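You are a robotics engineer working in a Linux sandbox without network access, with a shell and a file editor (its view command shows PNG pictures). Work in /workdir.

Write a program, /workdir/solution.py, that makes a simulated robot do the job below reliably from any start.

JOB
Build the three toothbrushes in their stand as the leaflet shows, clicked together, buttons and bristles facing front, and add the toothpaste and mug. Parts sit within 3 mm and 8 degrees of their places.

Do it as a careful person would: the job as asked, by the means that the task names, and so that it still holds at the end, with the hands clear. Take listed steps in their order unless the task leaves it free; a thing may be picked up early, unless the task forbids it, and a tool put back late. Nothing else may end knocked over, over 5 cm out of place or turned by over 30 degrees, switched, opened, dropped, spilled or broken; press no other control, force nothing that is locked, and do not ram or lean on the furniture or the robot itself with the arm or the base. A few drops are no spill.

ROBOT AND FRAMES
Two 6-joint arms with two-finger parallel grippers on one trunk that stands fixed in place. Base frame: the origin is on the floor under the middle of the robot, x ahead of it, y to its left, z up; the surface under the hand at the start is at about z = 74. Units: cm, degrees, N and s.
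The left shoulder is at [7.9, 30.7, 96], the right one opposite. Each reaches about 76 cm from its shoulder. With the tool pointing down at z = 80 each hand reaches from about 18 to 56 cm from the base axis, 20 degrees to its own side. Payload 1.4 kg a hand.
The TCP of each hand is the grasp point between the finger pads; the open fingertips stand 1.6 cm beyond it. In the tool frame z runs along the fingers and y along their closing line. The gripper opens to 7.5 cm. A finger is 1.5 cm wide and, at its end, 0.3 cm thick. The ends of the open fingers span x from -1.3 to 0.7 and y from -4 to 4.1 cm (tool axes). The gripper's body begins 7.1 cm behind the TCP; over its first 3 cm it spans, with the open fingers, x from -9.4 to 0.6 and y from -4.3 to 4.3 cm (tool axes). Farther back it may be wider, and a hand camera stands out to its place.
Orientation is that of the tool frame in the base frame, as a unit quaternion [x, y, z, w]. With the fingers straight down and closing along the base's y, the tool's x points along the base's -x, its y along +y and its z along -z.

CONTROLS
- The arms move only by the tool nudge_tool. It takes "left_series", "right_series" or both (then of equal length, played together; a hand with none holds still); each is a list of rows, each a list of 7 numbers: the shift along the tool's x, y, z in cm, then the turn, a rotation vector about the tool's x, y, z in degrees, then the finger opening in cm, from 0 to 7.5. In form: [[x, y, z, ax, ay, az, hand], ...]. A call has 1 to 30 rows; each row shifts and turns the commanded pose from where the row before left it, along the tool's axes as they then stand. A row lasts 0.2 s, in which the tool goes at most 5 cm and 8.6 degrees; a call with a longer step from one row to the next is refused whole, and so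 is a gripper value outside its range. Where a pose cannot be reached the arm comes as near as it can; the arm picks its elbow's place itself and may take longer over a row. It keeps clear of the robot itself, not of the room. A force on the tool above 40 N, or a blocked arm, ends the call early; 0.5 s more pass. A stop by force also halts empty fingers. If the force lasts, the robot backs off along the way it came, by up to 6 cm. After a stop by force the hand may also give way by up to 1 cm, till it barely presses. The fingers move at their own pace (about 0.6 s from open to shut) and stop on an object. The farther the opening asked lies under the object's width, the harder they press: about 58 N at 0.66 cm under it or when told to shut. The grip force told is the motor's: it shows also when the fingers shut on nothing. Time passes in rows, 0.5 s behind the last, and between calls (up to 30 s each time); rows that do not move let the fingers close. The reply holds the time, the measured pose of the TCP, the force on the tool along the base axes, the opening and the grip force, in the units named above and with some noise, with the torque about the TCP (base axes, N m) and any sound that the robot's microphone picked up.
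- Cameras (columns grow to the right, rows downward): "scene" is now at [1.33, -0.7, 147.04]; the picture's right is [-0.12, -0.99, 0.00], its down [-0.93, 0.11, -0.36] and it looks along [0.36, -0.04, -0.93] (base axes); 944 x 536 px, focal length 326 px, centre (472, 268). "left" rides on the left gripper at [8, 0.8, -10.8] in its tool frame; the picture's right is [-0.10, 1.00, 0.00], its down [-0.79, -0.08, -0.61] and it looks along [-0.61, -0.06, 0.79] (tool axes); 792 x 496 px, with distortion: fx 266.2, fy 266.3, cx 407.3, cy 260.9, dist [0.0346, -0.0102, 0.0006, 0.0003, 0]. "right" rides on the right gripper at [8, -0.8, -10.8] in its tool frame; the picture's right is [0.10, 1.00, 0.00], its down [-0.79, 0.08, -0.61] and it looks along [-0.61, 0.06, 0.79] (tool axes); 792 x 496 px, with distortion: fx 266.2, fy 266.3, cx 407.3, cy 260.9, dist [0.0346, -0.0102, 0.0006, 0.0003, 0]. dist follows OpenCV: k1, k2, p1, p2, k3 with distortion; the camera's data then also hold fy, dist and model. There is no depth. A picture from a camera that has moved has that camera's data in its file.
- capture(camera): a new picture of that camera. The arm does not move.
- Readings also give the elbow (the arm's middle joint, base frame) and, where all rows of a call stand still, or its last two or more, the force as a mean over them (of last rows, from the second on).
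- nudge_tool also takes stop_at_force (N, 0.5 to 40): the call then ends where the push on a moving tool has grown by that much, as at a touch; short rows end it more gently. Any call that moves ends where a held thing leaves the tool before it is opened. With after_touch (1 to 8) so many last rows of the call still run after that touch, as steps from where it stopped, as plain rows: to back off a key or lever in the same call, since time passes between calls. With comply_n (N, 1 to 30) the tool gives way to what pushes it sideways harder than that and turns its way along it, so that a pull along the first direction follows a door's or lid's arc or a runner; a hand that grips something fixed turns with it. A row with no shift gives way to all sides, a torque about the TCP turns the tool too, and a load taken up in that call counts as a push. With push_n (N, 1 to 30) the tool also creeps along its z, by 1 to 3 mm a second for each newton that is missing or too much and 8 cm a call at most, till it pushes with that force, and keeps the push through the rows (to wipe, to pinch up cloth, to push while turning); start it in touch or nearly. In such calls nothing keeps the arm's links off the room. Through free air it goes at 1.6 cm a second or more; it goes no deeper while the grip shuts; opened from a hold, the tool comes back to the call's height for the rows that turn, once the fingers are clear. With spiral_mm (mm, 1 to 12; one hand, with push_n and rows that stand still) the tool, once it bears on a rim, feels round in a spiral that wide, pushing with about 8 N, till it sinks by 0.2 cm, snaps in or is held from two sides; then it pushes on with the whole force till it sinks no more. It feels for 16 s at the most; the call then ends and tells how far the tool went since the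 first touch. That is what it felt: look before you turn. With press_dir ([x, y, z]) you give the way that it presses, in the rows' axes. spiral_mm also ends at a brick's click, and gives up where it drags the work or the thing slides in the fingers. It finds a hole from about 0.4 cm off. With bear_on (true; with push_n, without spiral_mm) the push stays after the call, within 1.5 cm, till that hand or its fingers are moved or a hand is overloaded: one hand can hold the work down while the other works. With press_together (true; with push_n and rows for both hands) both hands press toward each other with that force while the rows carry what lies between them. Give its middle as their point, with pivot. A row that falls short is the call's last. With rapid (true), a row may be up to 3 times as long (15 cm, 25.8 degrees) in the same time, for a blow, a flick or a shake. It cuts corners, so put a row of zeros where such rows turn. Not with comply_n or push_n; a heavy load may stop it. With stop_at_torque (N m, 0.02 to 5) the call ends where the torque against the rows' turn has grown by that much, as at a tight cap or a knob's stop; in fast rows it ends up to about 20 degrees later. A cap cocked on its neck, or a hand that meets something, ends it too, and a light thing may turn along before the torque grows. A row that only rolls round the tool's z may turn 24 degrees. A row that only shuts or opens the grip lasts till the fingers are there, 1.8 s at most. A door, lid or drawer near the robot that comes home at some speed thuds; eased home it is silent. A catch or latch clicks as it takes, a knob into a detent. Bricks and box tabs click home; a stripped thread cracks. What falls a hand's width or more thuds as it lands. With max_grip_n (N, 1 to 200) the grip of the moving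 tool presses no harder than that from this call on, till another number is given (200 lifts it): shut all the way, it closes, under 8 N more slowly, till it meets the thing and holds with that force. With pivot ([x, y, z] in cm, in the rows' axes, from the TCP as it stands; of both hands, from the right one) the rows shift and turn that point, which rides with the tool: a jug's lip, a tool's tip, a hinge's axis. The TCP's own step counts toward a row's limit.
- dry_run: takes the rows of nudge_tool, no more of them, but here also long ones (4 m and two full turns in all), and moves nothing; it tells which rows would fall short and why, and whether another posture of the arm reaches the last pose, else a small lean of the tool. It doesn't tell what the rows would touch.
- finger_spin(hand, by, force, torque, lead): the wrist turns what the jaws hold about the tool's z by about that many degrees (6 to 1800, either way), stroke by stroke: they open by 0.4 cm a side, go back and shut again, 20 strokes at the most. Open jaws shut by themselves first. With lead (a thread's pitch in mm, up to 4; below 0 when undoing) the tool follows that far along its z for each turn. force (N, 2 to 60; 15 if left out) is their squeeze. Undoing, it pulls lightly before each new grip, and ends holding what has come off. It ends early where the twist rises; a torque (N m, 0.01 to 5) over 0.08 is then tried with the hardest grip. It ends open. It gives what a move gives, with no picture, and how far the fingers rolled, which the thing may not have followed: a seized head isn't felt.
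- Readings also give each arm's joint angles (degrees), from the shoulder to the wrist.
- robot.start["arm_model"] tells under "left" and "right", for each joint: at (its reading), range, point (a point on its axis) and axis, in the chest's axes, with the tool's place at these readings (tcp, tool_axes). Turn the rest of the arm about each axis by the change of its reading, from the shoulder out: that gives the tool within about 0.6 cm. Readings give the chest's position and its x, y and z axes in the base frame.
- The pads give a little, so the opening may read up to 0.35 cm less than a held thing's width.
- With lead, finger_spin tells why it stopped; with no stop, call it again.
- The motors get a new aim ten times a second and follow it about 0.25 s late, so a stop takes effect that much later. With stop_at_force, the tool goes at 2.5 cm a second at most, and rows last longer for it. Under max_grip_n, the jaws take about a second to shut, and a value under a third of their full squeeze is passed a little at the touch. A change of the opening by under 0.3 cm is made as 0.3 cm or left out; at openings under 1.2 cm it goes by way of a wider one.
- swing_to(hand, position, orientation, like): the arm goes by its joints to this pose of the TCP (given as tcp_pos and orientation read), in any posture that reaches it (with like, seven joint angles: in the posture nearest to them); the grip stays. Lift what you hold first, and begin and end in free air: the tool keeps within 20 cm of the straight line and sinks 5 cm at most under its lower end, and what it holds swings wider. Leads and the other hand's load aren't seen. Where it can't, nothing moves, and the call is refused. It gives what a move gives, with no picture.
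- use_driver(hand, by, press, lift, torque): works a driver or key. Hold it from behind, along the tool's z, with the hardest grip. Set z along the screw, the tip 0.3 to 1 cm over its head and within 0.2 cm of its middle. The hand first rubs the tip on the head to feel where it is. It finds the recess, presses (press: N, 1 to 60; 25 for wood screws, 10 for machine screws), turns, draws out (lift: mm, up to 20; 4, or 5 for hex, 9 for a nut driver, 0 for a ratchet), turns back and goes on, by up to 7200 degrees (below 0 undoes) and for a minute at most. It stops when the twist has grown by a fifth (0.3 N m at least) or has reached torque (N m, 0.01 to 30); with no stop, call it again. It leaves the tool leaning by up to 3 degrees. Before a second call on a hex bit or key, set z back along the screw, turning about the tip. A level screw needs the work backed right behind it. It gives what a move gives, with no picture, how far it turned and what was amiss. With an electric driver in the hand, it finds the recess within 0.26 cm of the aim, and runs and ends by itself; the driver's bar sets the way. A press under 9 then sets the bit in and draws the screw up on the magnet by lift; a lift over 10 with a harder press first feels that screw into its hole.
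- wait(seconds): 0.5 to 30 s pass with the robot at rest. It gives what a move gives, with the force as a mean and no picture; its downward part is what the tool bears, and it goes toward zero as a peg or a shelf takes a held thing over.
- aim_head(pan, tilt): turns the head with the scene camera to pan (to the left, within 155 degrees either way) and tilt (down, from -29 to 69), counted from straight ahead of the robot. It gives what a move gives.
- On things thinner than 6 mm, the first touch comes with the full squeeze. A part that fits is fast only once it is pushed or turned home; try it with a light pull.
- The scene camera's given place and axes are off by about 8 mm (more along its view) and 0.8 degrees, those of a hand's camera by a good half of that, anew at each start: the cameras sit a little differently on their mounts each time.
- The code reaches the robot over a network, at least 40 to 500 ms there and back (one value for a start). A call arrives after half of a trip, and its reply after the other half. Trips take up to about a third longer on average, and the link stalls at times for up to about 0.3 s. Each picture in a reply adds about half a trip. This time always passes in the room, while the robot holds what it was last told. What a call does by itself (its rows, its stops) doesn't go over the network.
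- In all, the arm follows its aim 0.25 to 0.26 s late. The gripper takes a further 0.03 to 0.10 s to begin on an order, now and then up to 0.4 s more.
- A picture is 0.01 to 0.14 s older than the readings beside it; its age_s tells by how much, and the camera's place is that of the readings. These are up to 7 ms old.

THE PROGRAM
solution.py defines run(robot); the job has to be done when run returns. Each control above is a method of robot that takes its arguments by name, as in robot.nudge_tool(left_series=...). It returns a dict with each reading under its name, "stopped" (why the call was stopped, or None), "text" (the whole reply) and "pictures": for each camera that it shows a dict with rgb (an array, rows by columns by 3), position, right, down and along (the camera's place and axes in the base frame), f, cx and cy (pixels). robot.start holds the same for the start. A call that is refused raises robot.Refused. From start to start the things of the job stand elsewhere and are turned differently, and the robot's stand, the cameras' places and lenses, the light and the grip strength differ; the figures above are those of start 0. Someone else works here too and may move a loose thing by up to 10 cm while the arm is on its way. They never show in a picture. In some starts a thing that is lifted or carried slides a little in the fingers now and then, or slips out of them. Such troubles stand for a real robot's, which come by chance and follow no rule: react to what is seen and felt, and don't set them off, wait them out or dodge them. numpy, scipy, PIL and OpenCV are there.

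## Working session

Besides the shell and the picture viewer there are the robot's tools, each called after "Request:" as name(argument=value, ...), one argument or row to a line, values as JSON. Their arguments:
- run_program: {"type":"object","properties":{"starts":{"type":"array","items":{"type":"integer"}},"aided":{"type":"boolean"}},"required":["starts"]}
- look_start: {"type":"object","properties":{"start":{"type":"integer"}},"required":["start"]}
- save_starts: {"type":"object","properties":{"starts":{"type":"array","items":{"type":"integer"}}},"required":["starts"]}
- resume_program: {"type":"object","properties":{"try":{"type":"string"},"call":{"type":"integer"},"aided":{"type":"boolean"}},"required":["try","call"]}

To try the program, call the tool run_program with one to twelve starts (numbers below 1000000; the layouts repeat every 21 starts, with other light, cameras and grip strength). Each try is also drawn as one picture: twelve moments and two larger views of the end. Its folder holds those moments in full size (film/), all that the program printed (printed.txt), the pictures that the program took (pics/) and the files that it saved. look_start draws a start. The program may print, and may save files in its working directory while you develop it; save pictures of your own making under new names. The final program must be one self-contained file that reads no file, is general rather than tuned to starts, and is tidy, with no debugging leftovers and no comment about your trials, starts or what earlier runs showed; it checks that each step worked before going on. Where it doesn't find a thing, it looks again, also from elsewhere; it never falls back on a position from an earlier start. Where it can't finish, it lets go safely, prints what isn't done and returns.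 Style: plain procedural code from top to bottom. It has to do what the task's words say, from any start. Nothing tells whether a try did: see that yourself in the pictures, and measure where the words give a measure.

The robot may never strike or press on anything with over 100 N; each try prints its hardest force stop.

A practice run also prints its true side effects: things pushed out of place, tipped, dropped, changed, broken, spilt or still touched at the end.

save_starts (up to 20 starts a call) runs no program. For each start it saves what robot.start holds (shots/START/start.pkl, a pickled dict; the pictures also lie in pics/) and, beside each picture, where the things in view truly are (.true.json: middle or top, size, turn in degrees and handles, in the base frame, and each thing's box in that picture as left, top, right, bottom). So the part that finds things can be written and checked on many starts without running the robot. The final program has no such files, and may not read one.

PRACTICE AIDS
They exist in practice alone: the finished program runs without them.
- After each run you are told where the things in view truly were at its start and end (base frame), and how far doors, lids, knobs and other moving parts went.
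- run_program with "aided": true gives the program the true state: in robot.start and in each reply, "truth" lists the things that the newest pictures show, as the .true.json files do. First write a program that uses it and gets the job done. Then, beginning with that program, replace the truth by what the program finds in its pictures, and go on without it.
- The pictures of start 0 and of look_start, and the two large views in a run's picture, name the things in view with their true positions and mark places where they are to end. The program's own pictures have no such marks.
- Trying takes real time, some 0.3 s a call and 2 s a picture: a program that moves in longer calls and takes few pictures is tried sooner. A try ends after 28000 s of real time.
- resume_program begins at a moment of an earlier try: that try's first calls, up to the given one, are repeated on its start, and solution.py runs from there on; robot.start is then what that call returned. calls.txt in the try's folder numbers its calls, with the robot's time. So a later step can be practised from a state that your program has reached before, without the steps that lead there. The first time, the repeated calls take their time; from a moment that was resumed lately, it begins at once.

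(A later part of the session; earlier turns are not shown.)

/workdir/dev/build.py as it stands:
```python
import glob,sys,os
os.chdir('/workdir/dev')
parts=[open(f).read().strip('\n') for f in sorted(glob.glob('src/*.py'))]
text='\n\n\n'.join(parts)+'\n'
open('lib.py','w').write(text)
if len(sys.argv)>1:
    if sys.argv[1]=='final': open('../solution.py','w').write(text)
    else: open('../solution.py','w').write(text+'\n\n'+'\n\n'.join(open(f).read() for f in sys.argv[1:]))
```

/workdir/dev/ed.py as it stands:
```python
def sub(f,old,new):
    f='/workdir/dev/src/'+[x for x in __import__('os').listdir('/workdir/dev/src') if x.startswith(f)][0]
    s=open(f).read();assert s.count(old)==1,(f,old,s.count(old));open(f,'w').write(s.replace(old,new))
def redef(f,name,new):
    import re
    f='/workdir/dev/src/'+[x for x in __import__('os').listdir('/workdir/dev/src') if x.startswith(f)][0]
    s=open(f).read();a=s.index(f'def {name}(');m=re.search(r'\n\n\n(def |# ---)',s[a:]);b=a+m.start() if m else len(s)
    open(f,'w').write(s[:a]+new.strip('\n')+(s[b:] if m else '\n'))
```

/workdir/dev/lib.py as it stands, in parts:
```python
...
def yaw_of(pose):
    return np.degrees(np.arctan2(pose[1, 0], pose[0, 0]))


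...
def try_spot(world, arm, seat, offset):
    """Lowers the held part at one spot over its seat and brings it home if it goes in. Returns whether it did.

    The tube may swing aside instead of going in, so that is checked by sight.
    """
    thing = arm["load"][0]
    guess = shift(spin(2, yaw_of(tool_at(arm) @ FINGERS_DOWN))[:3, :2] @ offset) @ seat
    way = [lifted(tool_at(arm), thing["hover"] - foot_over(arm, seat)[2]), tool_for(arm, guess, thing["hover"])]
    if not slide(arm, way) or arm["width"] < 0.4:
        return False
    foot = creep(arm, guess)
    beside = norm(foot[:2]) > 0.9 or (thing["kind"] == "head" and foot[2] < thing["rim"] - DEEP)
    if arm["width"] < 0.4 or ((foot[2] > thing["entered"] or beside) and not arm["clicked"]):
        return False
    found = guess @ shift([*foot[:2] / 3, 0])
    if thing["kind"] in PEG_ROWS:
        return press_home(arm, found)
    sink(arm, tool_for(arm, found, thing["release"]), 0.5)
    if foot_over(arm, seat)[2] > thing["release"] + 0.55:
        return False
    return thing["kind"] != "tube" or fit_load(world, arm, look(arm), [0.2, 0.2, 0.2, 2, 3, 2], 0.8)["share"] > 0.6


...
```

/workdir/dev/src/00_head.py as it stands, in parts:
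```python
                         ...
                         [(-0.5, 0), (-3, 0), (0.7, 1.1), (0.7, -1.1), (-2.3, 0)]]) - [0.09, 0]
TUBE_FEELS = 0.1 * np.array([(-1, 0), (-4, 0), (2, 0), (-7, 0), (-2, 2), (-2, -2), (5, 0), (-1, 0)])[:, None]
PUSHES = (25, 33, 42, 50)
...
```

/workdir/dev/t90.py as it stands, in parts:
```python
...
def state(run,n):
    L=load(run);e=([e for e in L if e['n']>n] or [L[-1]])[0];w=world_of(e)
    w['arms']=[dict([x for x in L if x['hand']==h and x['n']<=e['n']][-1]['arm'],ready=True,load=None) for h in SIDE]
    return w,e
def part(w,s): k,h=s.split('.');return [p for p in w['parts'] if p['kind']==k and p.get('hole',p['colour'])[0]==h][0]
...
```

```bash
cd /workdir/dev; cat src/60_plan.py src/61_legs.py; cat src/40_arm.py
```

```text
# ---------------------------------------------------------------- planning

def hand_balls(opening):
    """Balls (x, y, z, radius) that fill the hand and its camera, in the tool frame; the fingertips first."""
    balls = []
    for z, back, thickness, count in ((1.3, -1.0, 0.6, 2), (0.4, -1.7, 0.6, 3), (-0.6, -2.5, 0.7, 3),
                                      (-1.8, -3.8, 1.2, 4), (-3.2, -5.6, 2.0, 4), (-4.7, -8, 2.6, 4),
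                                      (-6.1, -9.4, 2.9, 5)):
        for share in np.linspace(0, 1, count):
            radius = max(thickness * (1 - 0.45 * share * (z > -4)) / 2, 0.3)
            x = (0.55 - radius) * (1 - share) + (back + radius) * share
            balls += [(x, side * (opening / 2 + radius), z, radius) for side in (1, -1)]
    balls += [(x, y, -8.8, 1.9) for x in (-7.8, -5.5, -3.3, -1.0) for y in (-3.1, -1, 1, 3.1)]
    balls += [(-4.4, 0, z, 3.4) for z in (-12.5, -16, -19.5)]
    return np.array(balls + [(8, 0, -10.9, 2.3), (5.5, 0, -12, 1.6), (3, 0, -12.8, 1.5), (0.5, 0, -13, 1.5)])


def load_balls(arm):
    thing, held = arm["load"]
    x, y, length, radius = SIZES[thing["kind"]]
    radius += max(x, y)
    heights = np.linspace(radius * 0.6, length - radius * 0.6, 7)
    return np.c_[carry(held, np.outer(heights, [0, 0, 1])), np.full(7, radius)]


def shelf_gap(points):
    beyond = np.maximum(SHELF[0] - points, points - SHELF[1])
    return norm(np.maximum(beyond, 0), axis=-1) + np.minimum(beyond.max(-1), 0)


def body_gap(arm, elbow, points):
    """How far points of a hand are from the shelf and from their own upper arm."""
    shoulder = ARM_BASE[arm["hand"]]
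    along = unit(elbow[:, None, :3, 3] - shoulder)
    nearest = shoulder + along * np.clip(((points - shoulder) * along).sum(-1, keepdims=True), 0, UPPER_ARM)
    return np.minimum(shelf_gap(points), norm(points - nearest, axis=-1) - UPPER_ARM_RADIUS)


def clearance(arm, joints, balls, things):
    """For each set of joint readings, how far each ball and the arm stay from the table, the robot and the things."""
    elbow, knuckle, wrist, tool = base_error(arm, arm["model"]) @ links(arm["hand"], joints + arm["model"][:6])
    limbs = [knuckle + share * (elbow - knuckle) for share in (0, 0.2, 0.4)] + [(knuckle + wrist) / 2]
    hand = carry(tool @ motion(arm["model"][12:]), balls[:, :3])
    points = np.concatenate([hand, np.stack(limbs, 1)[..., :3, 3], carry(wrist, [[4, 0, 0], [7.2, 0, 0]])], axis=1)
    gaps = np.minimum(points[..., 2] - TABLE, norm(points[..., :2], axis=-1) - TRUNK_RADIUS)
    gaps[:, :len(balls)] = np.minimum(gaps[:, :len(balls)], body_gap(arm, elbow, hand))
    for thing in things:
        gaps = np.minimum(gaps, gap_to(thing, points))
    return gaps - np.r_[balls[:, 3], [4.5] * 4, [3.2] * 2]


def least_gap(world, arm, joints, opening):
    """For each set of joint readings, how near the arm, its hand and its load come to anything."""
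    balls, things = hand_balls(max(opening, arm["width"])), others(world)
    if arm["load"]:
        balls, things = np.r_[balls, load_balls(arm)], others(world, arm["load"][0])
    return clearance(arm, joints, balls, things).min(1)


def way_points(arm, goal):
    """Joint readings that a way may pass through: over and beside its start, its middle and its goal."""
    anchors = np.linspace(arm["joints"], goal, 3)
    sideways = [*product((0, -5, 5), repeat=2), (-12, 0), (0, 12), (0, -12)]
    offsets = [(*side, height) for side in sideways for height in (0, 3, 7, 12, 19)]
    beside = joints_for(arm, shift(offsets)[:, None] @ tool_at(arm, anchors))
    raised = anchors + np.outer((8, 16, 28, 44), [0, -1, 0, 1, 0, 0])[:, None]
    return np.r_[beside[joint_room(beside) > 3], np.clip(raised, JOINT_RANGE[0] + 3, JOINT_RANGE[1] - 3).reshape(-1, 6)]


def danger(gaps, wanted):
    """What each cm of a way costs on top of its length, where it leaves less room than is wanted."""
    return 5 * np.maximum(1 - gaps / wanted, 0) ** 2 + 40 * np.maximum(0.8 - gaps, 0) ** 2


def route(world, arm, goal, opening, wanted):
    """A short way to a set of joint readings that keeps clear of everything and carries a load low.

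    Returns joint readings along it and the gap at each. The legs between way points are first
    only estimated, and measured when they come to lie on the best way.
    """
    nodes = np.r_[[arm["joints"], goal], way_points(arm, goal)]
    gaps = least_gap(world, arm, nodes, opening)
    kept = (gaps > min(gaps[:2].min(), 1.5)) | (np.arange(len(nodes)) < 2)
    nodes, risks = nodes[kept], danger(gaps[kept], wanted)
    marks = carry(tool_at(arm, nodes), [[0, 0, 0], WRIST_CENTRE, arm["mount"][:3, 3]])
    lengths = norm(marks[:, None] - marks, axis=-1).max(-1)
    heights = (marks[:, 0, 2] - TABLE) * bool(arm["load"]) / 50
    plain = 4 + lengths * (1 + heights[:, None] + heights)
    costs, legs = 1.15 * plain + 1.5 * (risks[:, None] + risks), {}
    while True:
        before, way = dijkstra(costs, indices=1, return_predecessors=True)[1], [0]
        while way[-1] != 1:
            way.append(before[way[-1]])
        unmeasured = [leg for leg in zip(way, way[1:]) if leg not in legs]
        if not unmeasured:
            return [np.concatenate(pieces) for pieces in zip(*(legs[leg] for leg in zip(way, way[1:])))]
        for start, end in unmeasured:
            joints = np.linspace(nodes[start], nodes[end], 3 + int(lengths[start, end] / 1.2))
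            gaps = least_gap(world, arm, joints, opening)
            legs[start, end] = joints, gaps
            costs[end, start] = plain[start, end] + lengths[start, end] * danger(gaps, wanted).mean()
def standing_grips(thing):
    """The ways to hold a standing part, in its own frame.

    Each has the tool's pose, a pose clear of the part to come from, the part's width between the
    fingers, an opening and a cost. A flat hand holds with its very tips, and a brush head higher
    up, to keep off the table. A tube held by its edges, or a head held askew, is hard to seat well;
    and only a flat hand passes a head's bristles when it is askew.
    """
    kind, (_, _, height, radius) = thing["kind"], SIZES[thing["kind"]]
    turn, pitch = np.reshape(np.meshgrid(range(-180, 180, {"tube": 90, "head": 30}.get(kind, 15)), PITCHES), (2, -1))
    by_edges, askew = (kind == "tube") & (abs(turn) == 90), (kind == "head") & (abs(turn) != 90)
    level = thing["grip"] + (kind == "head") * 1.6 * ramp(pitch, 54, 62) - 1.7 * by_edges
    tool = hand_pose(np.outer(level, [0, 0, 1]), turn, pitch) @ shift(np.outer(ramp(pitch, 44, 54), [0, 0, -0.9]))
    clear = np.where(pitch[:, None, None] < 50, lifted(tool, height - thing["grip"] + 2.8),
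                     lifted(tool, 1.5) @ shift([0, 0, -radius - 3.5]))
    grips = dict(tool=tool, clear=clear, width=thing["width"] + 2.95 * by_edges, cost=2.0 * by_edges + 12.0 * askew,
                 opening=np.minimum(thing["width"] + 1.8 + 3.3 * by_edges + 0.6 * askew, 7.3),
                 seat_cost=10.0 * by_edges + 100.0 * askew)
    return {name: values[~askew | (pitch > 40)] for name, values in grips.items()}


def grips_from_above(thing, choices):
    """Grips of a part that lies on its side, with the fingertips just over what it lies on or will lie on.

    Each choice gives the grip's level along the part, the hand's pitch against the part's axis,
    its sway about that axis, its roll and the fingers' spare opening.
    """
    (_, _, length, radius), side = SIZES[thing["kind"]], underside(thing["pose"])
    level, pitch, sway, roll, spare = np.transpose(choices)
    by_ends = abs(roll) == 90
    width = np.where(by_ends, length, 2 * radius - 0.2 * (thing["kind"] == "head"))
    opening, back = np.minimum(width + spare, 7.3), 0
    tool = spin(2, side + sway) @ hand_pose(np.outer(level, [0, 0, 1]), 0, pitch) @ spin(2, roll)
    balls = np.array([hand_balls(some)[:TIP_BALLS, :3] for some in opening])
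    for pose in (thing["pose"], lying(thing, [0, 0, TABLE], 0, side)):
        short = max(lowest_point(thing, pose), TABLE) + 0.55 - carry(pose @ tool, balls)[..., 2].min(1)
        back = np.maximum(back, short / np.maximum(-(pose @ tool)[:, 2, 2], 0.1))
    tool = tool @ shift(np.outer(np.minimum(back, 1.5), [0, 0, -1]))
    cost = (((level - 0.45 * length) / 3) ** 2 + 0.5 * (2 - spare) + np.where(by_ends, 2, abs(sway) / 10)
            + 100 * np.maximum(back - 1.4, 0))
    return dict(tool=tool, clear=tool @ shift([0, 0, -radius - 4]), width=width, opening=opening, cost=cost,
                slack=0.25 * (spare < 1))


def lying_grips(world, thing):
    """The usual ways to hold a lying part, and the best of the odd ones for where it lies.

    The low pitches are the ones that can stand it up. A short part may also be held by its ends.
    """
    levels, length = FALLEN_GRIPS[thing["kind"]], SIZES[thing["kind"]][2]
    usual = list(product(levels, FALLEN_PITCHES, [0], (0, 180), (1, 2)))
    odd = list(product(levels, (55, 65, 78, 90, 102, 115, 125), (0, 12, -12, 24, -24, 36, -36), (0, 180), (0.6, 1.2)))
    odd += list(product([length / 2], (80, 90, 100), range(-45, 46, 15), (90, -90), (0.8, 1.6))) * (length < 5.5)
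    best = take_costs(world, thing, grips_from_above(thing, odd)).min(0).argsort()[:16]
    return grips_from_above(thing, usual + [odd[number] for number in best])


def grip_costs(world, thing, poses, grips, rise, left_out=None):
    """How awkward it is to hold a part at poses and lift it, by (pose, arm, grip); infinite if impossible.

    What counts: nearness to things and to the joints' ends, a stretched arm, a blocked view, and
    likeness to a try that has failed. A grip's slack lets the fingertips wedge into a tight gap.
    """
    if len(poses) > 100:
        return np.concatenate([grip_costs(world, thing, some, grips, rise) for some in np.array_split(poses, 16)])
    tools, starts = poses[:, None] @ grips["tool"], poses[:, None] @ grips["clear"]
    things = others(world, thing, left_out)
    pitches = np.degrees(np.arcsin(np.clip(-tools[..., 2, 0], -1, 1)))
    feet, middles = poses[:, None, :3, 3] + [0, 0, 1], (tools + poses[:, None])[..., :3, 3] / 2
    costs = np.full((len(poses), len(world["arms"]), len(grips["tool"])), np.inf)
    for number, arm in enumerate(world["arms"]):
        joints, raised, clear = (joints_for(arm, some) for some in (tools, lifted(tools, rise), starts))
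        room, elbow = joint_room(np.array([joints, raised, clear])).min(0), np.minimum(joints, raised)[..., 2]
        gaps = np.full((*room.shape, 2), -1.0)
        for opening in set(grips["opening"]):
            alike = grips["opening"] == opening
            chosen, balls = (room > 3) & alike, hand_balls(opening)
            each = np.min([clearance(arm, joints[chosen], hand_balls(grips["width"][alike].min()), things),
                           clearance(arm, joints[chosen], balls, things),
                           clearance(arm, clear[chosen], balls, things) - 0.4], axis=0)
            gaps[chosen] = np.c_[2.5 * each[:, :TIP_BALLS].min(1), each[:, TIP_BALLS:].min(1)]
        near, far = (tools @ arm["mount"])[..., :3, 3], (starts @ arm["mount"])[..., :3, 3]
        rays = np.concatenate([np.linspace(*ends, 7)[1:-1] for ends in ((near, middles), (near, feet), (far, middles))])
        sight = np.min([shelf_gap(rays), *(gap_to(other, rays) for other in things if other["kind"] in PARTS)], (0, 1))
        cost = (3 * np.maximum(1.3 - gaps.min(-1), 0) ** 2 + 3 * np.maximum(1 - room / 16, 0) ** 2
                + 6 * ramp(sight, 1, -1) ** 2 + 11 * ramp(elbow, 55, 27) ** 2 + ((pitches - 20) / 28) ** 2
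                + (joints[..., 4] / 70) ** 2 + (joints[..., 5] / 130) ** 2)
        for hand, tool in thing["misses"]:
            unlike = (norm(((tools - tool) * [2, 2, 2, 0.25])[..., :3, :], axis=(-2, -1))) ** 2
            cost += 3 * np.exp(-unlike) * (hand == arm["hand"])
        free = (gaps[..., 0] > 0.1 - 2.5 * grips.get("slack", 0)) & (gaps[..., 1] > 0.1)
        costs[:, number] = np.where(free & arm["ready"], cost, np.inf)
    return costs


def free_spots(world, thing, on_side):
    """Poses in which a part can be set down on the table, well away from everything."""
    _, _, length, radius = SIZES[thing["kind"]]
    places = table_grid((26, 63), (-48, 49), 6.0).reshape(-1, 3)
    gaps = np.min([gap_to(other, places + [0, 0, 0.5]) for other in others(world, thing)], axis=0)
    places = places[on_table(world, places, 6 + 4 * on_side) & (gaps > 3.5 + (length / 2 if on_side else radius))]
    if on_side:
        return lying(thing, places[:, None], np.arange(0, 360, 15), underside(thing["pose"])).reshape(-1, 4, 4)
    return upright(places[:, None], np.arange(0, 360, 15)).reshape(-1, 4, 4)


def spot_costs(world, thing, spots, grips):
    """The costs of the grips at spots on the table, the nearer spots being better."""
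    ways = norm(spots[:, :2, 3] - thing["pose"][:2, 3], axis=1)
    return grip_costs(world, thing, spots, grips, LIFT) + ways[:, None, None] / 60


def take_costs(world, thing, grips):
    base = base_of(world, thing) if at_seat(world, thing) else None
    return grip_costs(world, thing, thing["pose"][None], grips, LIFT, base)[0] + grips["cost"]


def seat_costs(world, thing, grips):
    """The turns that a part may have in its seat, and the costs of the grips there."""
    spins = spin(2, np.arange(0, 360, TURN_PERIOD.get(thing["kind"], 15)))
    goals = lifted(seat_of(world, thing), thing["release"] - thing["home"]) @ spins
    costs = grip_costs(world, thing, goals, grips, thing["hover"] + 0.8 - thing["release"], base_of(world, thing))
    return spins, costs + grips["seat_cost"]


def cheapest(world, total, grips):
    """The leg with the least of costs given by (goal, arm, grip), or None."""
    if not np.isfinite(total).any():
        return None
    goal, arm, grip = np.unravel_index(total.argmin(), total.shape)
    leg = {name: values[grip] for name, values in grips.items()}
    return dict(leg, arm=world["arms"][arm], goal=goal, cost=total.min())


def plan_leg(world, thing):
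    """The next carry of a part, or None if there is no way.

    A standing part goes to its seat and a fallen one to a spot where it can stand; where no single
    grip does that well, it is first set down somewhere else.
    """
    grips = lying_grips(world, thing) if lies(thing) else standing_grips(thing)
    if fallen(thing):
        goals = free_spots(world, thing, False)
        put = spot_costs(world, thing, goals, grips)
    else:
        goals, put = seat_costs(world, thing, grips)
    pick, onward, direct = take_costs(world, thing, grips), put.min(0, initial=np.inf), len(goals)
    if (pick + onward).min() > pick.min() + onward.min() + RELAY_COST:
        spots = free_spots(world, thing, lies(thing))
        rest = spot_costs(world, thing, spots, grips)
        for _ in range(2):
            stay = (rest + onward + grips["cost"]).min((1, 2), keepdims=True) + RELAY_COST
            onward = np.minimum(onward, (rest + stay).min(0, initial=np.inf))
        goals, put = np.r_[goals, spots], np.r_[put, rest + stay]
    leg = cheapest(world, pick + put, grips)
    return leg and dict(leg, to_seat=leg["goal"] < direct and not fallen(thing), goal=goals[leg["goal"]])


def plan_early_leg(world, thing):
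    """A carry to a free spot for a part that the finished brushes would hem in, or None."""
    built = dict(world, things=[dict(other, pose=seat_of(world, other)) if "hole" in other else other
                                for other in world["things"]])
    grips = standing_grips(thing)
    pick = take_costs(world, thing, grips)
    if take_costs(built, thing, grips).min() <= pick.min() + RELAY_COST:
        return None
    spots, onward = free_spots(world, thing, False), seat_costs(built, thing, grips)[1].min(0) + grips["cost"]
    stay = (grip_costs(built, thing, spots, grips, LIFT) + onward).min((1, 2), keepdims=True)
    leg = cheapest(world, pick + spot_costs(world, thing, spots, grips) + stay, grips)
    return leg and dict(leg, to_seat=False, goal=spots[leg["goal"]])


def best_order(world, parts):
    """The cost and the order in which standing parts are least in each other's way."""
    options = [(np.inf if parts else 0, [])]
    for thing in parts:
        grips = standing_grips(thing)
        pick, put = take_costs(world, thing, grips), seat_costs(world, thing, grips)[1]
        cost = min((pick + put).min(), pick.min() + put.min() + 1.5 * RELAY_COST, 100)
        pose, thing["pose"] = thing["pose"], seat_of(world, thing)
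        later, order = best_order(world, [other for other in parts if other is not thing])
        thing["pose"] = pose
        options.append((cost + later, [thing, *order]))
    return min(options, key=lambda option: option[0])
# ---------------------------------------------------------------- driving an arm

def new_arm(robot, hand):
    """An arm's state. Its model holds the errors of its six joints, its base and its tool."""
    joints = read_joints(hand, robot.start)
    mount = inv(links(hand, joints)[3]) @ camera_pose(robot.start["pictures"][hand])
    return dict(robot=robot, hand=hand, joints=joints, aim=joints, lag=np.zeros(6), opening=7.5, width=7.5,
                pinch=7.5, adrift=False, clicked=False, ready=False, leg=None, load=None, told_mount=mount,
                mount=mount, wood=None, sights=[], model=np.zeros(18), doubt=np.diag(MODEL_SPREAD ** 2))


def base_error(arm, model):
    return shift(ARM_BASE[arm["hand"]]) @ motion(model[6:12]) @ shift(-ARM_BASE[arm["hand"]])


def tool_at(arm, joints=None, model=None):
    """Where the tool truly is at these joint readings."""
    joints, model = arm["joints"] if joints is None else joints, arm["model"] if model is None else model
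    return base_error(arm, model) @ links(arm["hand"], joints + model[:6])[3] @ motion(model[12:])


def joints_for(arm, tool):
    """The joint readings at which the tool truly has this pose."""
    model = arm["model"]
    return solve_joints(arm["hand"], inv(base_error(arm, model)) @ tool @ inv(motion(model[12:]))) - model[:6]


def rows_through(hand, aims, rapid):
    """The tool's steps through sets of joint angles; a step that is too long for a row is halved."""
    poses = links(hand, aims)[3]
    steps = step_between(poses[:-1], poses[1:])
    sizes = np.maximum(norm(steps[:, :3], axis=1) / 4.9, norm(steps[:, 3:], axis=1) / 8.4) / (3 if rapid else 1)
    long = np.flatnonzero(sizes > 1)
    if len(long):
        return rows_through(hand, np.insert(aims, long + 1, (aims[long] + aims[long + 1]) / 2, 0), rapid)
    return steps


def play(arm, aims, opening=None, **options):
    """Commands a row for each set of joint angles and takes in the readings. Returns whether all rows ran."""
    hand = arm["hand"]
    arm["opening"] = arm["opening"] if opening is None else float(opening)
    steps = rows_through(hand, np.array([arm["aim"], *aims]), "rapid" in options)
    rows = [[*step.tolist(), arm["opening"]] for step in steps]
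    for first in range(0, len(rows), 30):
        reply = arm["robot"].nudge_tool(**{hand + "_series": rows[first:first + 30]}, **options)
        arm.update(joints=read_joints(hand, reply), aim=aims[-1], width=reply[hand + "_grip_width"])
        arm["clicked"] |= "snap" in reply["text"]
        if "left the tool" in reply["text"]:
            arm["width"] = 0
        if reply["stopped"] or "out of reach" in reply["text"]:
            arm.update(aim=arm["joints"] + (0 if reply["stopped"] else arm["lag"]), adrift=True)
            return False
    return True


def anchor(arm):
    """Commands the pose that the arm has: after a stop or a pose out of reach, the command is no longer known."""
    hand, side, q = arm["hand"], SIDE[arm["hand"]], arm["joints"]
    tool = links(hand, q)[3]
    try:
        reply = arm["robot"].swing_to(hand=hand, position=tool[:3, 3].tolist(),
                                      orientation=Rotation.from_matrix(tool[:3, :3]).as_quat().tolist(),
                                      like=np.r_[-side * q[0], q[1], 0, q[2:4], 90 + side * q[4], side * q[5]].tolist())
    except arm["robot"].Refused:
        return
    arm.update(aim=q, joints=read_joints(hand, reply), lag=np.zeros(6), adrift=bool(reply["stopped"]))


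def fill_in(hand, corners, strides):
    """Joint angles along straight lines through the corners, starting and stopping gently.

    The strides (cm a row) hold for all lines or are given line by line.
    """
    fine = np.concatenate([*np.linspace(corners[:-1], corners[1:], 20, endpoint=False, axis=1), corners[-1:]])
    poses = links(hand, fine)[3]
    turns = Rotation.from_matrix(np.swapaxes(poses[:-1, :3, :3], 1, 2) @ poses[1:, :3, :3]).magnitude()
    lengths = np.maximum(norm(np.diff(poses[:, :3, 3], axis=0), axis=1), np.degrees(turns) / 1.7)
    marks = np.r_[0, np.cumsum(lengths / np.repeat(np.broadcast_to(strides, len(corners) - 1), 20) + 1e-9)]
    count = int(marks[-1]) + 4
    paces = np.minimum(np.minimum(np.arange(count) + 0.7, np.arange(count)[::-1] + 0.5), 2.5)
    stops = marks[-1] * np.cumsum(paces) / paces.sum()
    return np.stack([np.interp(stops, marks, column) for column in fine.T], -1)


def glide(arm, corners, strides=4.0, opening=None, settle=False):
    """Moves through joint readings. Returns whether it got to the last.

    Settling shakes the joints' friction out at the end, and so shows how far they lag behind the
    command. A hand that lags far behind rests on something, and is told to stay where it is.
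    """
    aims = fill_in(arm["hand"], np.array([arm["aim"], *(np.array(corners) + arm["lag"])]), strides)
    far = abs(corners[-1] - arm["joints"]).max() > 12
    if settle:
        aims = np.r_[aims, aims[-1] + tremor(np.linspace(3, 0, 9))]
    arrived = play(arm, aims, opening)
    if settle and arrived:
        if norm(jacobian(arm["hand"], arm["joints"])[:3] @ (arm["aim"] - arm["joints"])) > 1.9:
            anchor(arm)
            return False
        arm["lag"] = arm["lag"] + (1 if far else 0.5) * (arm["aim"] - arm["joints"] - arm["lag"])
    return arrived


def tremor(sizes):
    """Joint steps to and fro, in multiples of the joints' friction."""
    return np.outer(sizes * (-1) ** np.arange(len(sizes)), FRICTION)


def set_fingers(arm, opening, force=200):
    return play(arm, [arm["aim"]] * 3, opening, max_grip_n=force)


def slide(arm, tools, stride=2.0, settle=True):
    """Moves the tool along straight lines through some poses."""
    poses = [start @ motion(share * step_between(start, end))
             for start, end in zip([tool_at(arm), *tools], tools) for share in (0, 0.25, 0.5, 0.75, 1)]
    return glide(arm, joints_for(arm, np.array(poses)), stride, None, settle)


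def give(arm, force):
    """The joint angles by which the command has to lead for the tool to press down with a force."""
    return -force * jacobian(arm["hand"], arm["joints"] + arm["model"][:6])[2] * np.degrees(0.01) / STIFFNESS


def sink(arm, tool, force=0.0):
    """Lowers the tool to a pose near by and then presses down lightly, trembling so that nothing sticks."""
    drop = tool_at(arm)[2, 3] - tool[2, 3]
    heights = np.r_[np.linspace(drop, 0, 4 + int(abs(drop) / 0.3)), np.zeros(9)]
    forces = force * ramp(np.arange(len(heights))[::-1], 9, 6)
    aims = joints_for(arm, shift(np.outer(heights, [0, 0, 1])) @ tool) + arm["lag"] + np.outer(forces, give(arm, 1))
    sizes = np.r_[np.full(len(heights) - 9, 1.5), 2, 3, 3.5, 3.5, 3.5, 3.5, 2.5, 1.3, 0]
    return play(arm, aims + tremor(sizes))
```

```bash
cd /workdir/dev; cat t90.py; cat x14.py; cat lg.py | head -60
```

```text
# t90.py RUN CALL kind.h : plan diagnostics for a fallen part at the state after that call
from lg import *
def state(run,n):
    L=load(run);e=([e for e in L if e['n']>n] or [L[-1]])[0];w=world_of(e)
    w['arms']=[dict([x for x in L if x['hand']==h and x['n']<=e['n']][-1]['arm'],ready=True,load=None) for h in SIDE]
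    return w,e
def part(w,s): k,h=s.split('.');return [p for p in w['parts'] if p['kind']==k and p.get('hole',p['colour'])[0]==h][0]
if __name__=='__main__':
    w,e=state(sys.argv[1],int(sys.argv[2]));t=part(w,sys.argv[3])
    print('at',e['n'],middle_of(t),tilt_of(t['pose']),'axis',t['pose'][:3,2])
    for o in others(w,t):
        g=gap_to(o,carry(t['pose'],np.outer(np.linspace(0,SIZES[t['kind']][2],5),[0,0,1])))
        if g.min()<9: print('  ',o['kind'],o.get('hole'),o['pose'][:3,3],round(yaw_of(o['pose'])),g)
    g=lying_grips(w,t) if lies(t) else standing_grips(t);c=take_costs(w,t,g);print('finite takes',np.isfinite(c).sum(1),'min',c.min(1))
    for a in w['arms']:
        tools=t['pose']@g['tool'];q=[joints_for(a,x) for x in (tools,lifted(tools,LIFT),t['pose']@g['clear'])]
        room=joint_room(np.array(q)).min(0);ok=room>3;print(a['hand'],'room ok',ok.sum(),'best room',room.max().round(1))
        if ok.any():
            gs=[np.minimum(clearance(a,q[0][[k]],hand_balls(g['opening'][k]),others(w,t)),clearance(a,q[2][[k]],hand_balls(g['opening'][k]),others(w,t))-.4).min() for k in np.flatnonzero(ok)]
            print('   best gaps',np.sort(gs)[::-1][:6])
    l=plan_leg(w,t);print(l and (l['arm']['hand'],l['cost'],l['goal'][:3,3]))
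# tube-only harness with ghost brushes; scans the capture window before the real insertion
import random
SCAN=[(m,o) for o in[(-.05,0),(-.25,0),(.15,0),(-.05,0)] for m in random.sample([0,1.0,1.6],3)]
def creep2(arm,seat,F):
    thing=arm['load'][0];height=thing['rim']
    for _ in range(3):
        sink(arm,tool_for(arm,seat,height-0.3),F)
        before,height=height,foot_over(arm,seat)[2]
        if not thing['rim']-DEEP<height<before-0.2 or arm['adrift']: break
    return foot_over(arm,seat)
_ins=insert
def insert(w,t,leg):
    a=leg['arm'];seat=None
    travel(w,a,joints_for(a,tool_for(a,seat_of(w,t)@leg['goal'],t['hover']+1.3)),settle=True)
    for m,off in SCAN[:]:
        SCAN.pop(0)
        h0=a['load'][1];seat=line_up(w,a,leg['goal'],seat)
        if seat is None: note('@ no seat');return None
        g=shift(spin(2,yaw_of(tool_at(a)@FINGERS_DOWN))[:3,:2]@off)@seat
        slide(a,[tool_for(a,g,t['hover'])]);f=creep2(a,g,m) if m else creep(a,g);F=spin(2,-yaw_of(tool_at(a)@FINGERS_DOWN))[:3,:3]
        note('@',off,'m',m,'IN ' if f[2]<t['entered'] else 'out',F@seat[:3,:3]@foot_over(a,seat)-[0,0,2.8],f"swung before {step_between(inv(h0),inv(a['load'][1]))[4]:.1f} pitch {np.degrees(np.arcsin(-tool_at(a)[2,0])):.0f} w {a['width']}")
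        if a['width']<.4: return None
        back_out(a,seat)
    return _ins(w,t,leg)
def _go(robot):
    global survey
    w=new_world(robot);get_ready(w);survey=lambda w:None
    for t in w['parts'][:12]:
        if t['pose'] is not None: w['things'].append(dict(t))
        t.update(pose=seat_of(w,t),placed=True,clicked=True,rough=False,pegged=False)
    t=w['parts'][-1];t['reachable']=True;t['force']=random.choice(FORCES);print('force',t['force']);note('@ force',t['force'])
    for _ in range(8):
        if t['placed']: break
        work_on(w,t)
    print('placed',t['placed']);make_room(w)
_run=_go;FINAL=False
FORCES=[26]
from dv import *
import os
def load(d):
    d=glob.glob(f'/workdir/runs/*{d}*')[-1] if not os.path.isdir(d) else d
    L=pickle.load(open(d+'/log.pkl','rb'))
    for e in L: e['dir']=d
    return L
def view_of(e):
    f=sorted((f for f in glob.glob(e['dir']+'/pics/*.png') if '/000_' not in f),key=lambda f:int(os.path.basename(f).split('_')[0]))[e['k']];rgb=cv2.imread(f)[:,:,::-1]
    a=e['arm'];v=make_view(dict(e['pic'],rgb=rgb),tool_at(a)@a['mount']);v.update(wood=a['wood'],tool=tool_at(a),hand=e['hand'],robot=[(tool_at(a),hand_shape(a['width']))]);return v
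def show(es,cols=6,size=330,pick=lambda e:e['fits'],pad=15):
    sheet([draw(view_of(e),pick(e),pad,size,f"{e['n']} {e['where']} "+' '.join(f"{f['share']:.2f}" for f in pick(e))) for e in es],cols)
def world_of(e):
    parts=[new_thing(k,"green" if k=="battery" else c)|dict(hole=c) for k in ("sleeve","battery","motor","head") for c in BRUSH_HOLES]+[new_thing("mug","yellow"),new_thing("tube","blue")]
    fixed=dict(stand=new_thing("stand","white"),board=new_thing("board","grey"),block=new_thing("block","grey"),leaflet=new_thing("leaflet","white"))
    w=dict(fixed,parts=parts,things=[*fixed.values(),*parts],table=e['extra']['table'],scene_error=e['extra']['scene_error'])
    for t,(k,c,p,placed),s in zip(w['things'],e['things'],e['extra']['state']): t.update(pose=p,placed=placed,pegged=s[0],yaw_doubt=s[1],rough=len(s)>2 and s[2])
    return w
```

```bash
cd /workdir/dev; python3 build.py >/dev/null; python3 t90.py 047_start128 169 tube.b; python3 - <<'E'
import sys;sys.argv=['x']
from t90 import *
w,e=state('047_start128',169);t=part(w,'tube.b');print(yaw_of(t['pose']),yaw_of(w['stand']['pose']),w['stand']['pose'][:3,3],t['pose'][:3,3],t['yaw_doubt'])
E
cat /workdir/runs/047_start128/calls.txt | tail -22 | cut -c1-150
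```

```text
at 169 [65.94 -8.88 81.1 ] 0.0 axis [0. 0. 1.]
   stand None [66.92 -3.55 74.  ] -103 [ 0.    1.15  4.3   7.45 10.6 ]
   sleeve orange [67.51 -2.76 74.8 ] -103 [5.12 5.12 5.34 6.92 9.33]
   battery orange [67.51 -2.76 75.2 ] -103 [5.64 5.62 5.71 6.99 9.21]
   motor orange [67.51 -2.76 78.8 ] -103 [6.46 5.14 5.07 5.07 5.07]
   head orange [67.51 -2.76 87.25] -103 [13.66 10.87  8.33  6.37  5.62]
finite takes [0 4] min [ inf 3.48]
left room ok 0 best room -8.7
right room ok 5 best room 57.7
   best gaps [ 1.61  1.59  1.57  0.78 -0.46]
('right', np.float64(19.284732185938413), array([0., 0., 0.]))
-75.4820593842115 -102.6391821357958 [66.92 -3.55 74.  ] [65.94 -8.88 74.8 ] 4.335810089802064
149 413.2 s capture
150 416.8 s nudge_tool
151 420.8 s nudge_tool
152 424.2 s nudge_tool
153 426.1 s nudge_tool
154 426.9 s swing_to
155 430.7 s nudge_tool
156 432.3 s nudge_tool
157 434.3 s nudge_tool
158 439.5 s nudge_tool
159 439.6 s capture
160 445.1 s nudge_tool
161 445.1 s capture
162 450.4 s nudge_tool
163 456.2 s nudge_tool
164 456.3 s capture
165 467.3 s nudge_tool
166 472.8 s nudge_tool
167 472.9 s capture
168 477.5 s nudge_tool
169 477.6 s capture
170 483.5 s nudge_tool
```

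```bash
cd /workdir/dev; cat > e.py <<'E'
from ed import *
sub('00','TUBE_FEELS = 0.1 * np.array([(-1, 0), (-4, 0), (2, 0), (-7, 0), (-2, 2), (-2, -2), (5, 0), (-1, 0)])[:, None]',
 'TUBE_FEELS = 0.05 * np.array([(-1, 0), (3, 0), (-5, 0), (-2, 4), (-2, -4), (-1, 0), (-9, 0), (8, 0)])[:, None]')
sub('80','0.8)["share"] > 0.6\n','0.8)["share"] > 0.5\n')
E
python3 e.py; cp -r src src_048; python3 build.py log.py hooks.py; cat hooks.py | head -120; cat n2.sh
```

```text
# ---- development hooks
NAMES={'sleeve':'battery sleeve','battery':'toothbrush battery','motor':'motor unit','head':'brush head','tube':'toothpaste tube','mug':'tooth mug'}
TS=[None]
def tr(kind,p):
    T=TRUTH[0] or [];s=[t for t in T if t['name']=='toothbrush stand'];c=[t for t in T if t['name']==NAMES[kind]]
    if s: TS[0]=upright([*s[0]['centre'][:2],74],s[0]['yaw'])
    if not c or TS[0] is None or p is None: return ''
    S=W[0]['stand']['pose'];p=TS[0]@inv(upright([*S[:2,3],74],yaw_of(S)))@p;mid=carry(p,[[0,0,SIZES[kind][2]/2]])[0]
    t=min(c,key=lambda t:norm(t['centre']-mid))
    return f"|true {t['centre']-mid} z{t['foot_top_z'][0]} t{t['tilt']}"+(f" y{wrap(t['yaw']-yaw_of(p),TURN_PERIOD[kind]):.0f}" if kind in TURN_PERIOD else '')
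def nm(t): return t['kind']+'.'+t.get('hole',t['colour'])[0]
def sh(k=1): return ' '.join(f"{f['share']:.2f}" for f in LOG[-1]['fits'][-k:])
def hook(name,after=None,before=None):
    f=globals()[name]
    def g(*a,**k):
        b=before(*a) if before else None;r=f(*a,**k)
        if after: after(r,b,*a)
        return r
    globals()[name]=g
R=lambda:W[0]['robot']
def _dl(w,t,l):
    T=l['tool'];P=t['pose']@T
    note('==',nm(t),l['arm']['hand'],'head',round(yaw_of(P@FINGERS_DOWN)),'pitch',round(np.degrees(np.arcsin(-P[2,0]))),f"cost {l['cost']:.1f}",
      f"FALLEN rel {tilt_of(T@FINGERS_DOWN):.0f} level {T[2,3]:.1f} open {l['opening']:.1f}" if fallen(t) else '','' if l['to_seat'] else f"relay {l['goal'][:2,3]} tilt {tilt_of(l['goal']):.0f}",'call',R().n)
hook('do_leg',lambda r,b,w,t,l:note('  END',r,'placed',t['placed']),_dl)
def _wo(w,t): CUR[0]=[k for k,x in enumerate(w['things']) if x is t][0]
hook('work_on',lambda r,b,w,t:r or note('  STALL',nm(t),t['stalls']+1),_wo)
def ps(t): return None if t['pose'] is None else f"{middle_of(t)} tilt {tilt_of(t['pose']):.0f} to {np.degrees(np.arctan2(*t['pose'][1::-1,2])):.0f}"
hook('inspect',lambda r,b,w,t:note('  INSPECT',R().n,nm(t),r,ps(t),tr(t['kind'],t['pose'])))
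hook('see_turn',lambda r,b,w,v,t:note('  turn',R().n,nm(t),r and f"off {wrap(r[0]-yaw_of(w['stand']['pose'])):.1f} doubt {r[1]:.1f} "+tr(t['kind'],upright(t['pose'][:3,3],r[0]))))
hook('find_turn',lambda r,b,w,t:note('  TURN',R().n,nm(t),f"doubt {t['yaw_doubt']:.1f}",tr(t['kind'],t['pose'])))
hook('see_home',lambda r,b,w,a,t,e:note('  home' if r else '  NOT HOME',R().n))
hook('follow_stand',lambda r,b,w,a,v:note('  FOLLOW STAND',step_between(b,w['stand']['pose'])),lambda w,a,v:w['stand']['pose'])
hook('see_part',lambda r,b,w,v,t,s,*_:note('  see',R().n,r,sh(3),np.r_[(t['pose']-b)[:3,3],step_between(b,t['pose'])[5]],tr(t['kind'],t['pose'])),lambda w,v,t,s,*_:t['pose'])
hook('see_board',lambda r,b,w,v:note('  board',sh(),step_between(b,w['board']['pose'])[[0,1,5]]),lambda w,v:w['board']['pose'])
hook('fit_load',lambda r,b,w,a,v,s,*_:s[0]==.2 and note('  TUBE IN',round(r['share'],2)))
def _sl(r,h,w,a,v):
    t,n=a['load']
    if not r: return note('  LOAD GONE',R().n,a['width']) 
    F=upright([0,0,0],yaw_of(v['tool']@FINGERS_DOWN))[:3,:3].T
    note('  load',R().n,'w',a['width'],sh(16),'foot',F@(v['tool']@n-v['tool']@h)[:3,3],'rot',F@(v['tool']@h)[:3,:3]@step_between(h,n)[3:],tr(t['kind'],v['tool']@n))
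hook('see_load',_sl,lambda w,a,v:a['load'][1])
hook('see_seat',lambda r,b,w,a,v:note('  seat',sh(1+(base_of(w,a['load'][0]) is not None)),None if r is None else f"base {(r-seat_of(w,a['load'][0]))[:2,3]} foot {foot_over(a,r)-[0,0,a['load'][0]['rim']]}"),lambda w,a,v:w['stand']['pose'])
def _sk(r,b,a,t,*s):
    F=upright([0,0,0],yaw_of(t@FINGERS_DOWN))[:3,:3].T;th=a['load'][0];S=seat_of(W[0],th)
    rel=lambda T:F@((T@a['load'][1])[:3,3]-S[:3,3])+[0,0,th['home']-th['rim']]
    if norm(rel(t)[:2])>3: return note('  SINK',R().n,'short',(tool_at(a)-t)[:3,3])
    x=''
    if PEEK and th['kind']=='head':
        q=a['joints'];look(a);a['joints']=q
        x=[(k['name'][:5],k['centre'],k['foot_top_z'][0],k['tilt'],k['yaw']) for k in TRUTH[0] or [] if k['name'] in ('motor unit','brush head') and norm(np.array(k['centre'][:2])-S[:2,3])<2.5]
    note('  SINK',R().n,*s,'aim',rel(t),'from',rel(b),'end',rel(tool_at(a)),x)
PEEK=False;FINAL=True
hook('sink',_sk,lambda a,*_:tool_at(a))
hook('press_home',lambda r,b,a,s:note('  PRESS',r,'calls',R().n-b,'foot',foot_over(a,s)),lambda a,s:R().n)
hook('relocate',lambda r,b,w,v,t,*_:note('  RELOCATE',R().n,nm(t),r,ps(t),tr(t['kind'],t['pose'])))
hook('gone',lambda r,b,w,v,t,*_:r and note('  GONE',R().n,nm(t)))
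hook('look_for',None,lambda w,t:note('  SEARCH',nm(t)))
hook('take',lambda r,b,w,t,l:r or note('  TAKE FAILED width',l['arm']['width']))
hook('calibrate',lambda r,b,w,a:note('calibrated',a['hand'],a['ready'],len(a['sights']),R().n))
_run2=run
def run(robot):
    _run2(robot)
    if TRUTH[0] and FINAL:
        r=robot.capture(camera='scene');TRUTH[0]=r['truth']
        for t in W[0]['parts']: note('FINAL',nm(t),t['placed'],tr(t['kind'],seat_of(W[0],t)))
hook('set_fingers',lambda r,b,a,*_:note('  grip',R().n,a['width'],R().last[a['hand']+'_grip_force']))

hook('route',lambda r,b,w,a,g,o,k:(a['load'] or r[1].min()<1 or k>4) and note('  route' if k<4 and r[1].min()>.3 else '  ROUTE',R().n,k,'top',round(tool_at(a,r[0])[:,2,3].max()-74,1),'gaps',r[1][[0,r[1].argmin(),-1]]))
hook('can_seat',lambda r,b,*a:r or note('  CANNOT SEAT'))
hook('in_sleeve',lambda r,b,*a:note('  in sleeve',r,sh(2)))
hook('plan_early_leg',lambda r,b,w,t:r and note('  EARLY',nm(t)))
hook('put_aside',None,lambda *a:note('  PUT ASIDE'))
hook('back_out',lambda r,b,a,s:r or note('  STUCK ON SEAT'))
hook('face_front',lambda r,b,w,t,l:R().n-b>1 and note('  TWIST CHECK calls',R().n-b),lambda *a:R().n)
hook('see_askew',lambda r,b,w,v,t:note('  askew',R().n,nm(t),sh(),r and round(r,1),tr('head',t['pose'])))
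#!/bin/bash
for d in /workdir/runs/$1*; do echo "--- $(basename $d)"; awk '/^==/{h=$0;next} /TEXT.*snap.\]/{next} /TEXT.*arm was blocked/{next} /^real/{next} /askew/{next} /  turn/{next} /TURN.*doubt [12]/{next} /TEXT|GONE|RELOC|FAILED|SEARCH|real|None|DROP|INSP|TURN|STALL|NOT HOME|FOLLOW|Error|ROUTE|CANNOT|ASIDE|PRESS False|EARLY|broke|TWIST|STUCK/{if(h!="")print h; h=""; print}' $d/notes.txt | cut -c1-${2:-140} | head -${3:-25}; done
```

Request:
run_program(
  starts=[153],
  aided=true,
)

```text
start 153: the program ran to its end; ended at 1086 s after 447 calls; force stops 0; side effects: none; picture: runs/048_start153/film.png
truly, at the start (base frame, cm): toothbrush stand middle [62.1, -9.8, 75.4], turned 61.0 degrees; battery sleeve middle [55.7, 11.0, 76.4], turned -35.0 degrees; toothbrush battery middle [47.0, 9.7, 76.5], turned -86.0 degrees; battery sleeve middle [57.5, 18.3, 76.4], turned 62.0 degrees; toothbrush battery middle [37.3, 21.1, 76.5], turned 78.0 degrees; battery sleeve middle [49.2, 25.9, 76.4], turned -33.0 degrees; toothbrush battery middle [45.3, -5.9, 76.5], turned 178.0 degrees; toothpaste tube middle [61.3, 33.9, 80.3], turned -32.0 degrees; tooth mug middle [65.8, 15.8, 78.2], turned -50.0 degrees; motor unit middle [50.7, -38.9, 80.0], turned -56.0 degrees; brush head middle [48.4, -48.4, 78.5], turned -56.0 degrees; motor unit middle [54.4, -44.3, 80.0], turned -56.0 degrees; brush head middle [41.1, -37.6, 78.5], turned -56.0 degrees; motor unit middle [47.1, -33.6, 80.0], turned -56.0 degrees; brush head middle [44.8, -43.0, 78.5], turned -56.0 degrees; peg board middle [47.8, -40.9, 75.3], turned -56.0 degrees
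truly, at the end (base frame, cm): toothbrush stand middle [62.1, -9.8, 75.4], turned 61.0 degrees; battery sleeve middle [55.2, -21.4, 77.2], turned -75.0 degrees; battery sleeve middle [58.2, -15.9, 77.2], turned 14.0 degrees; battery sleeve middle [61.3, -10.4, 77.2], turned -14.0 degrees; toothpaste tube middle [64.4, -5.0, 81.1], turned -119.0 degrees; tooth mug middle [68.2, 1.0, 79.0], turned -94.0 degrees; motor unit middle [55.2, -21.4, 84.0], turned 61.0 degrees; brush head middle [55.4, -21.5, 91.1], turned 61.0 degrees; motor unit middle [58.2, -15.9, 84.0], turned 60.0 degrees; brush head middle [58.4, -16.0, 91.1], turned 60.0 degrees; motor unit middle [61.3, -10.4, 84.0], turned 61.0 degrees; brush head middle [61.5, -10.5, 91.1], turned 59.0 degrees; peg board middle [47.6, -40.8, 75.3], turned -56.0 degrees
All parts are in place.
```

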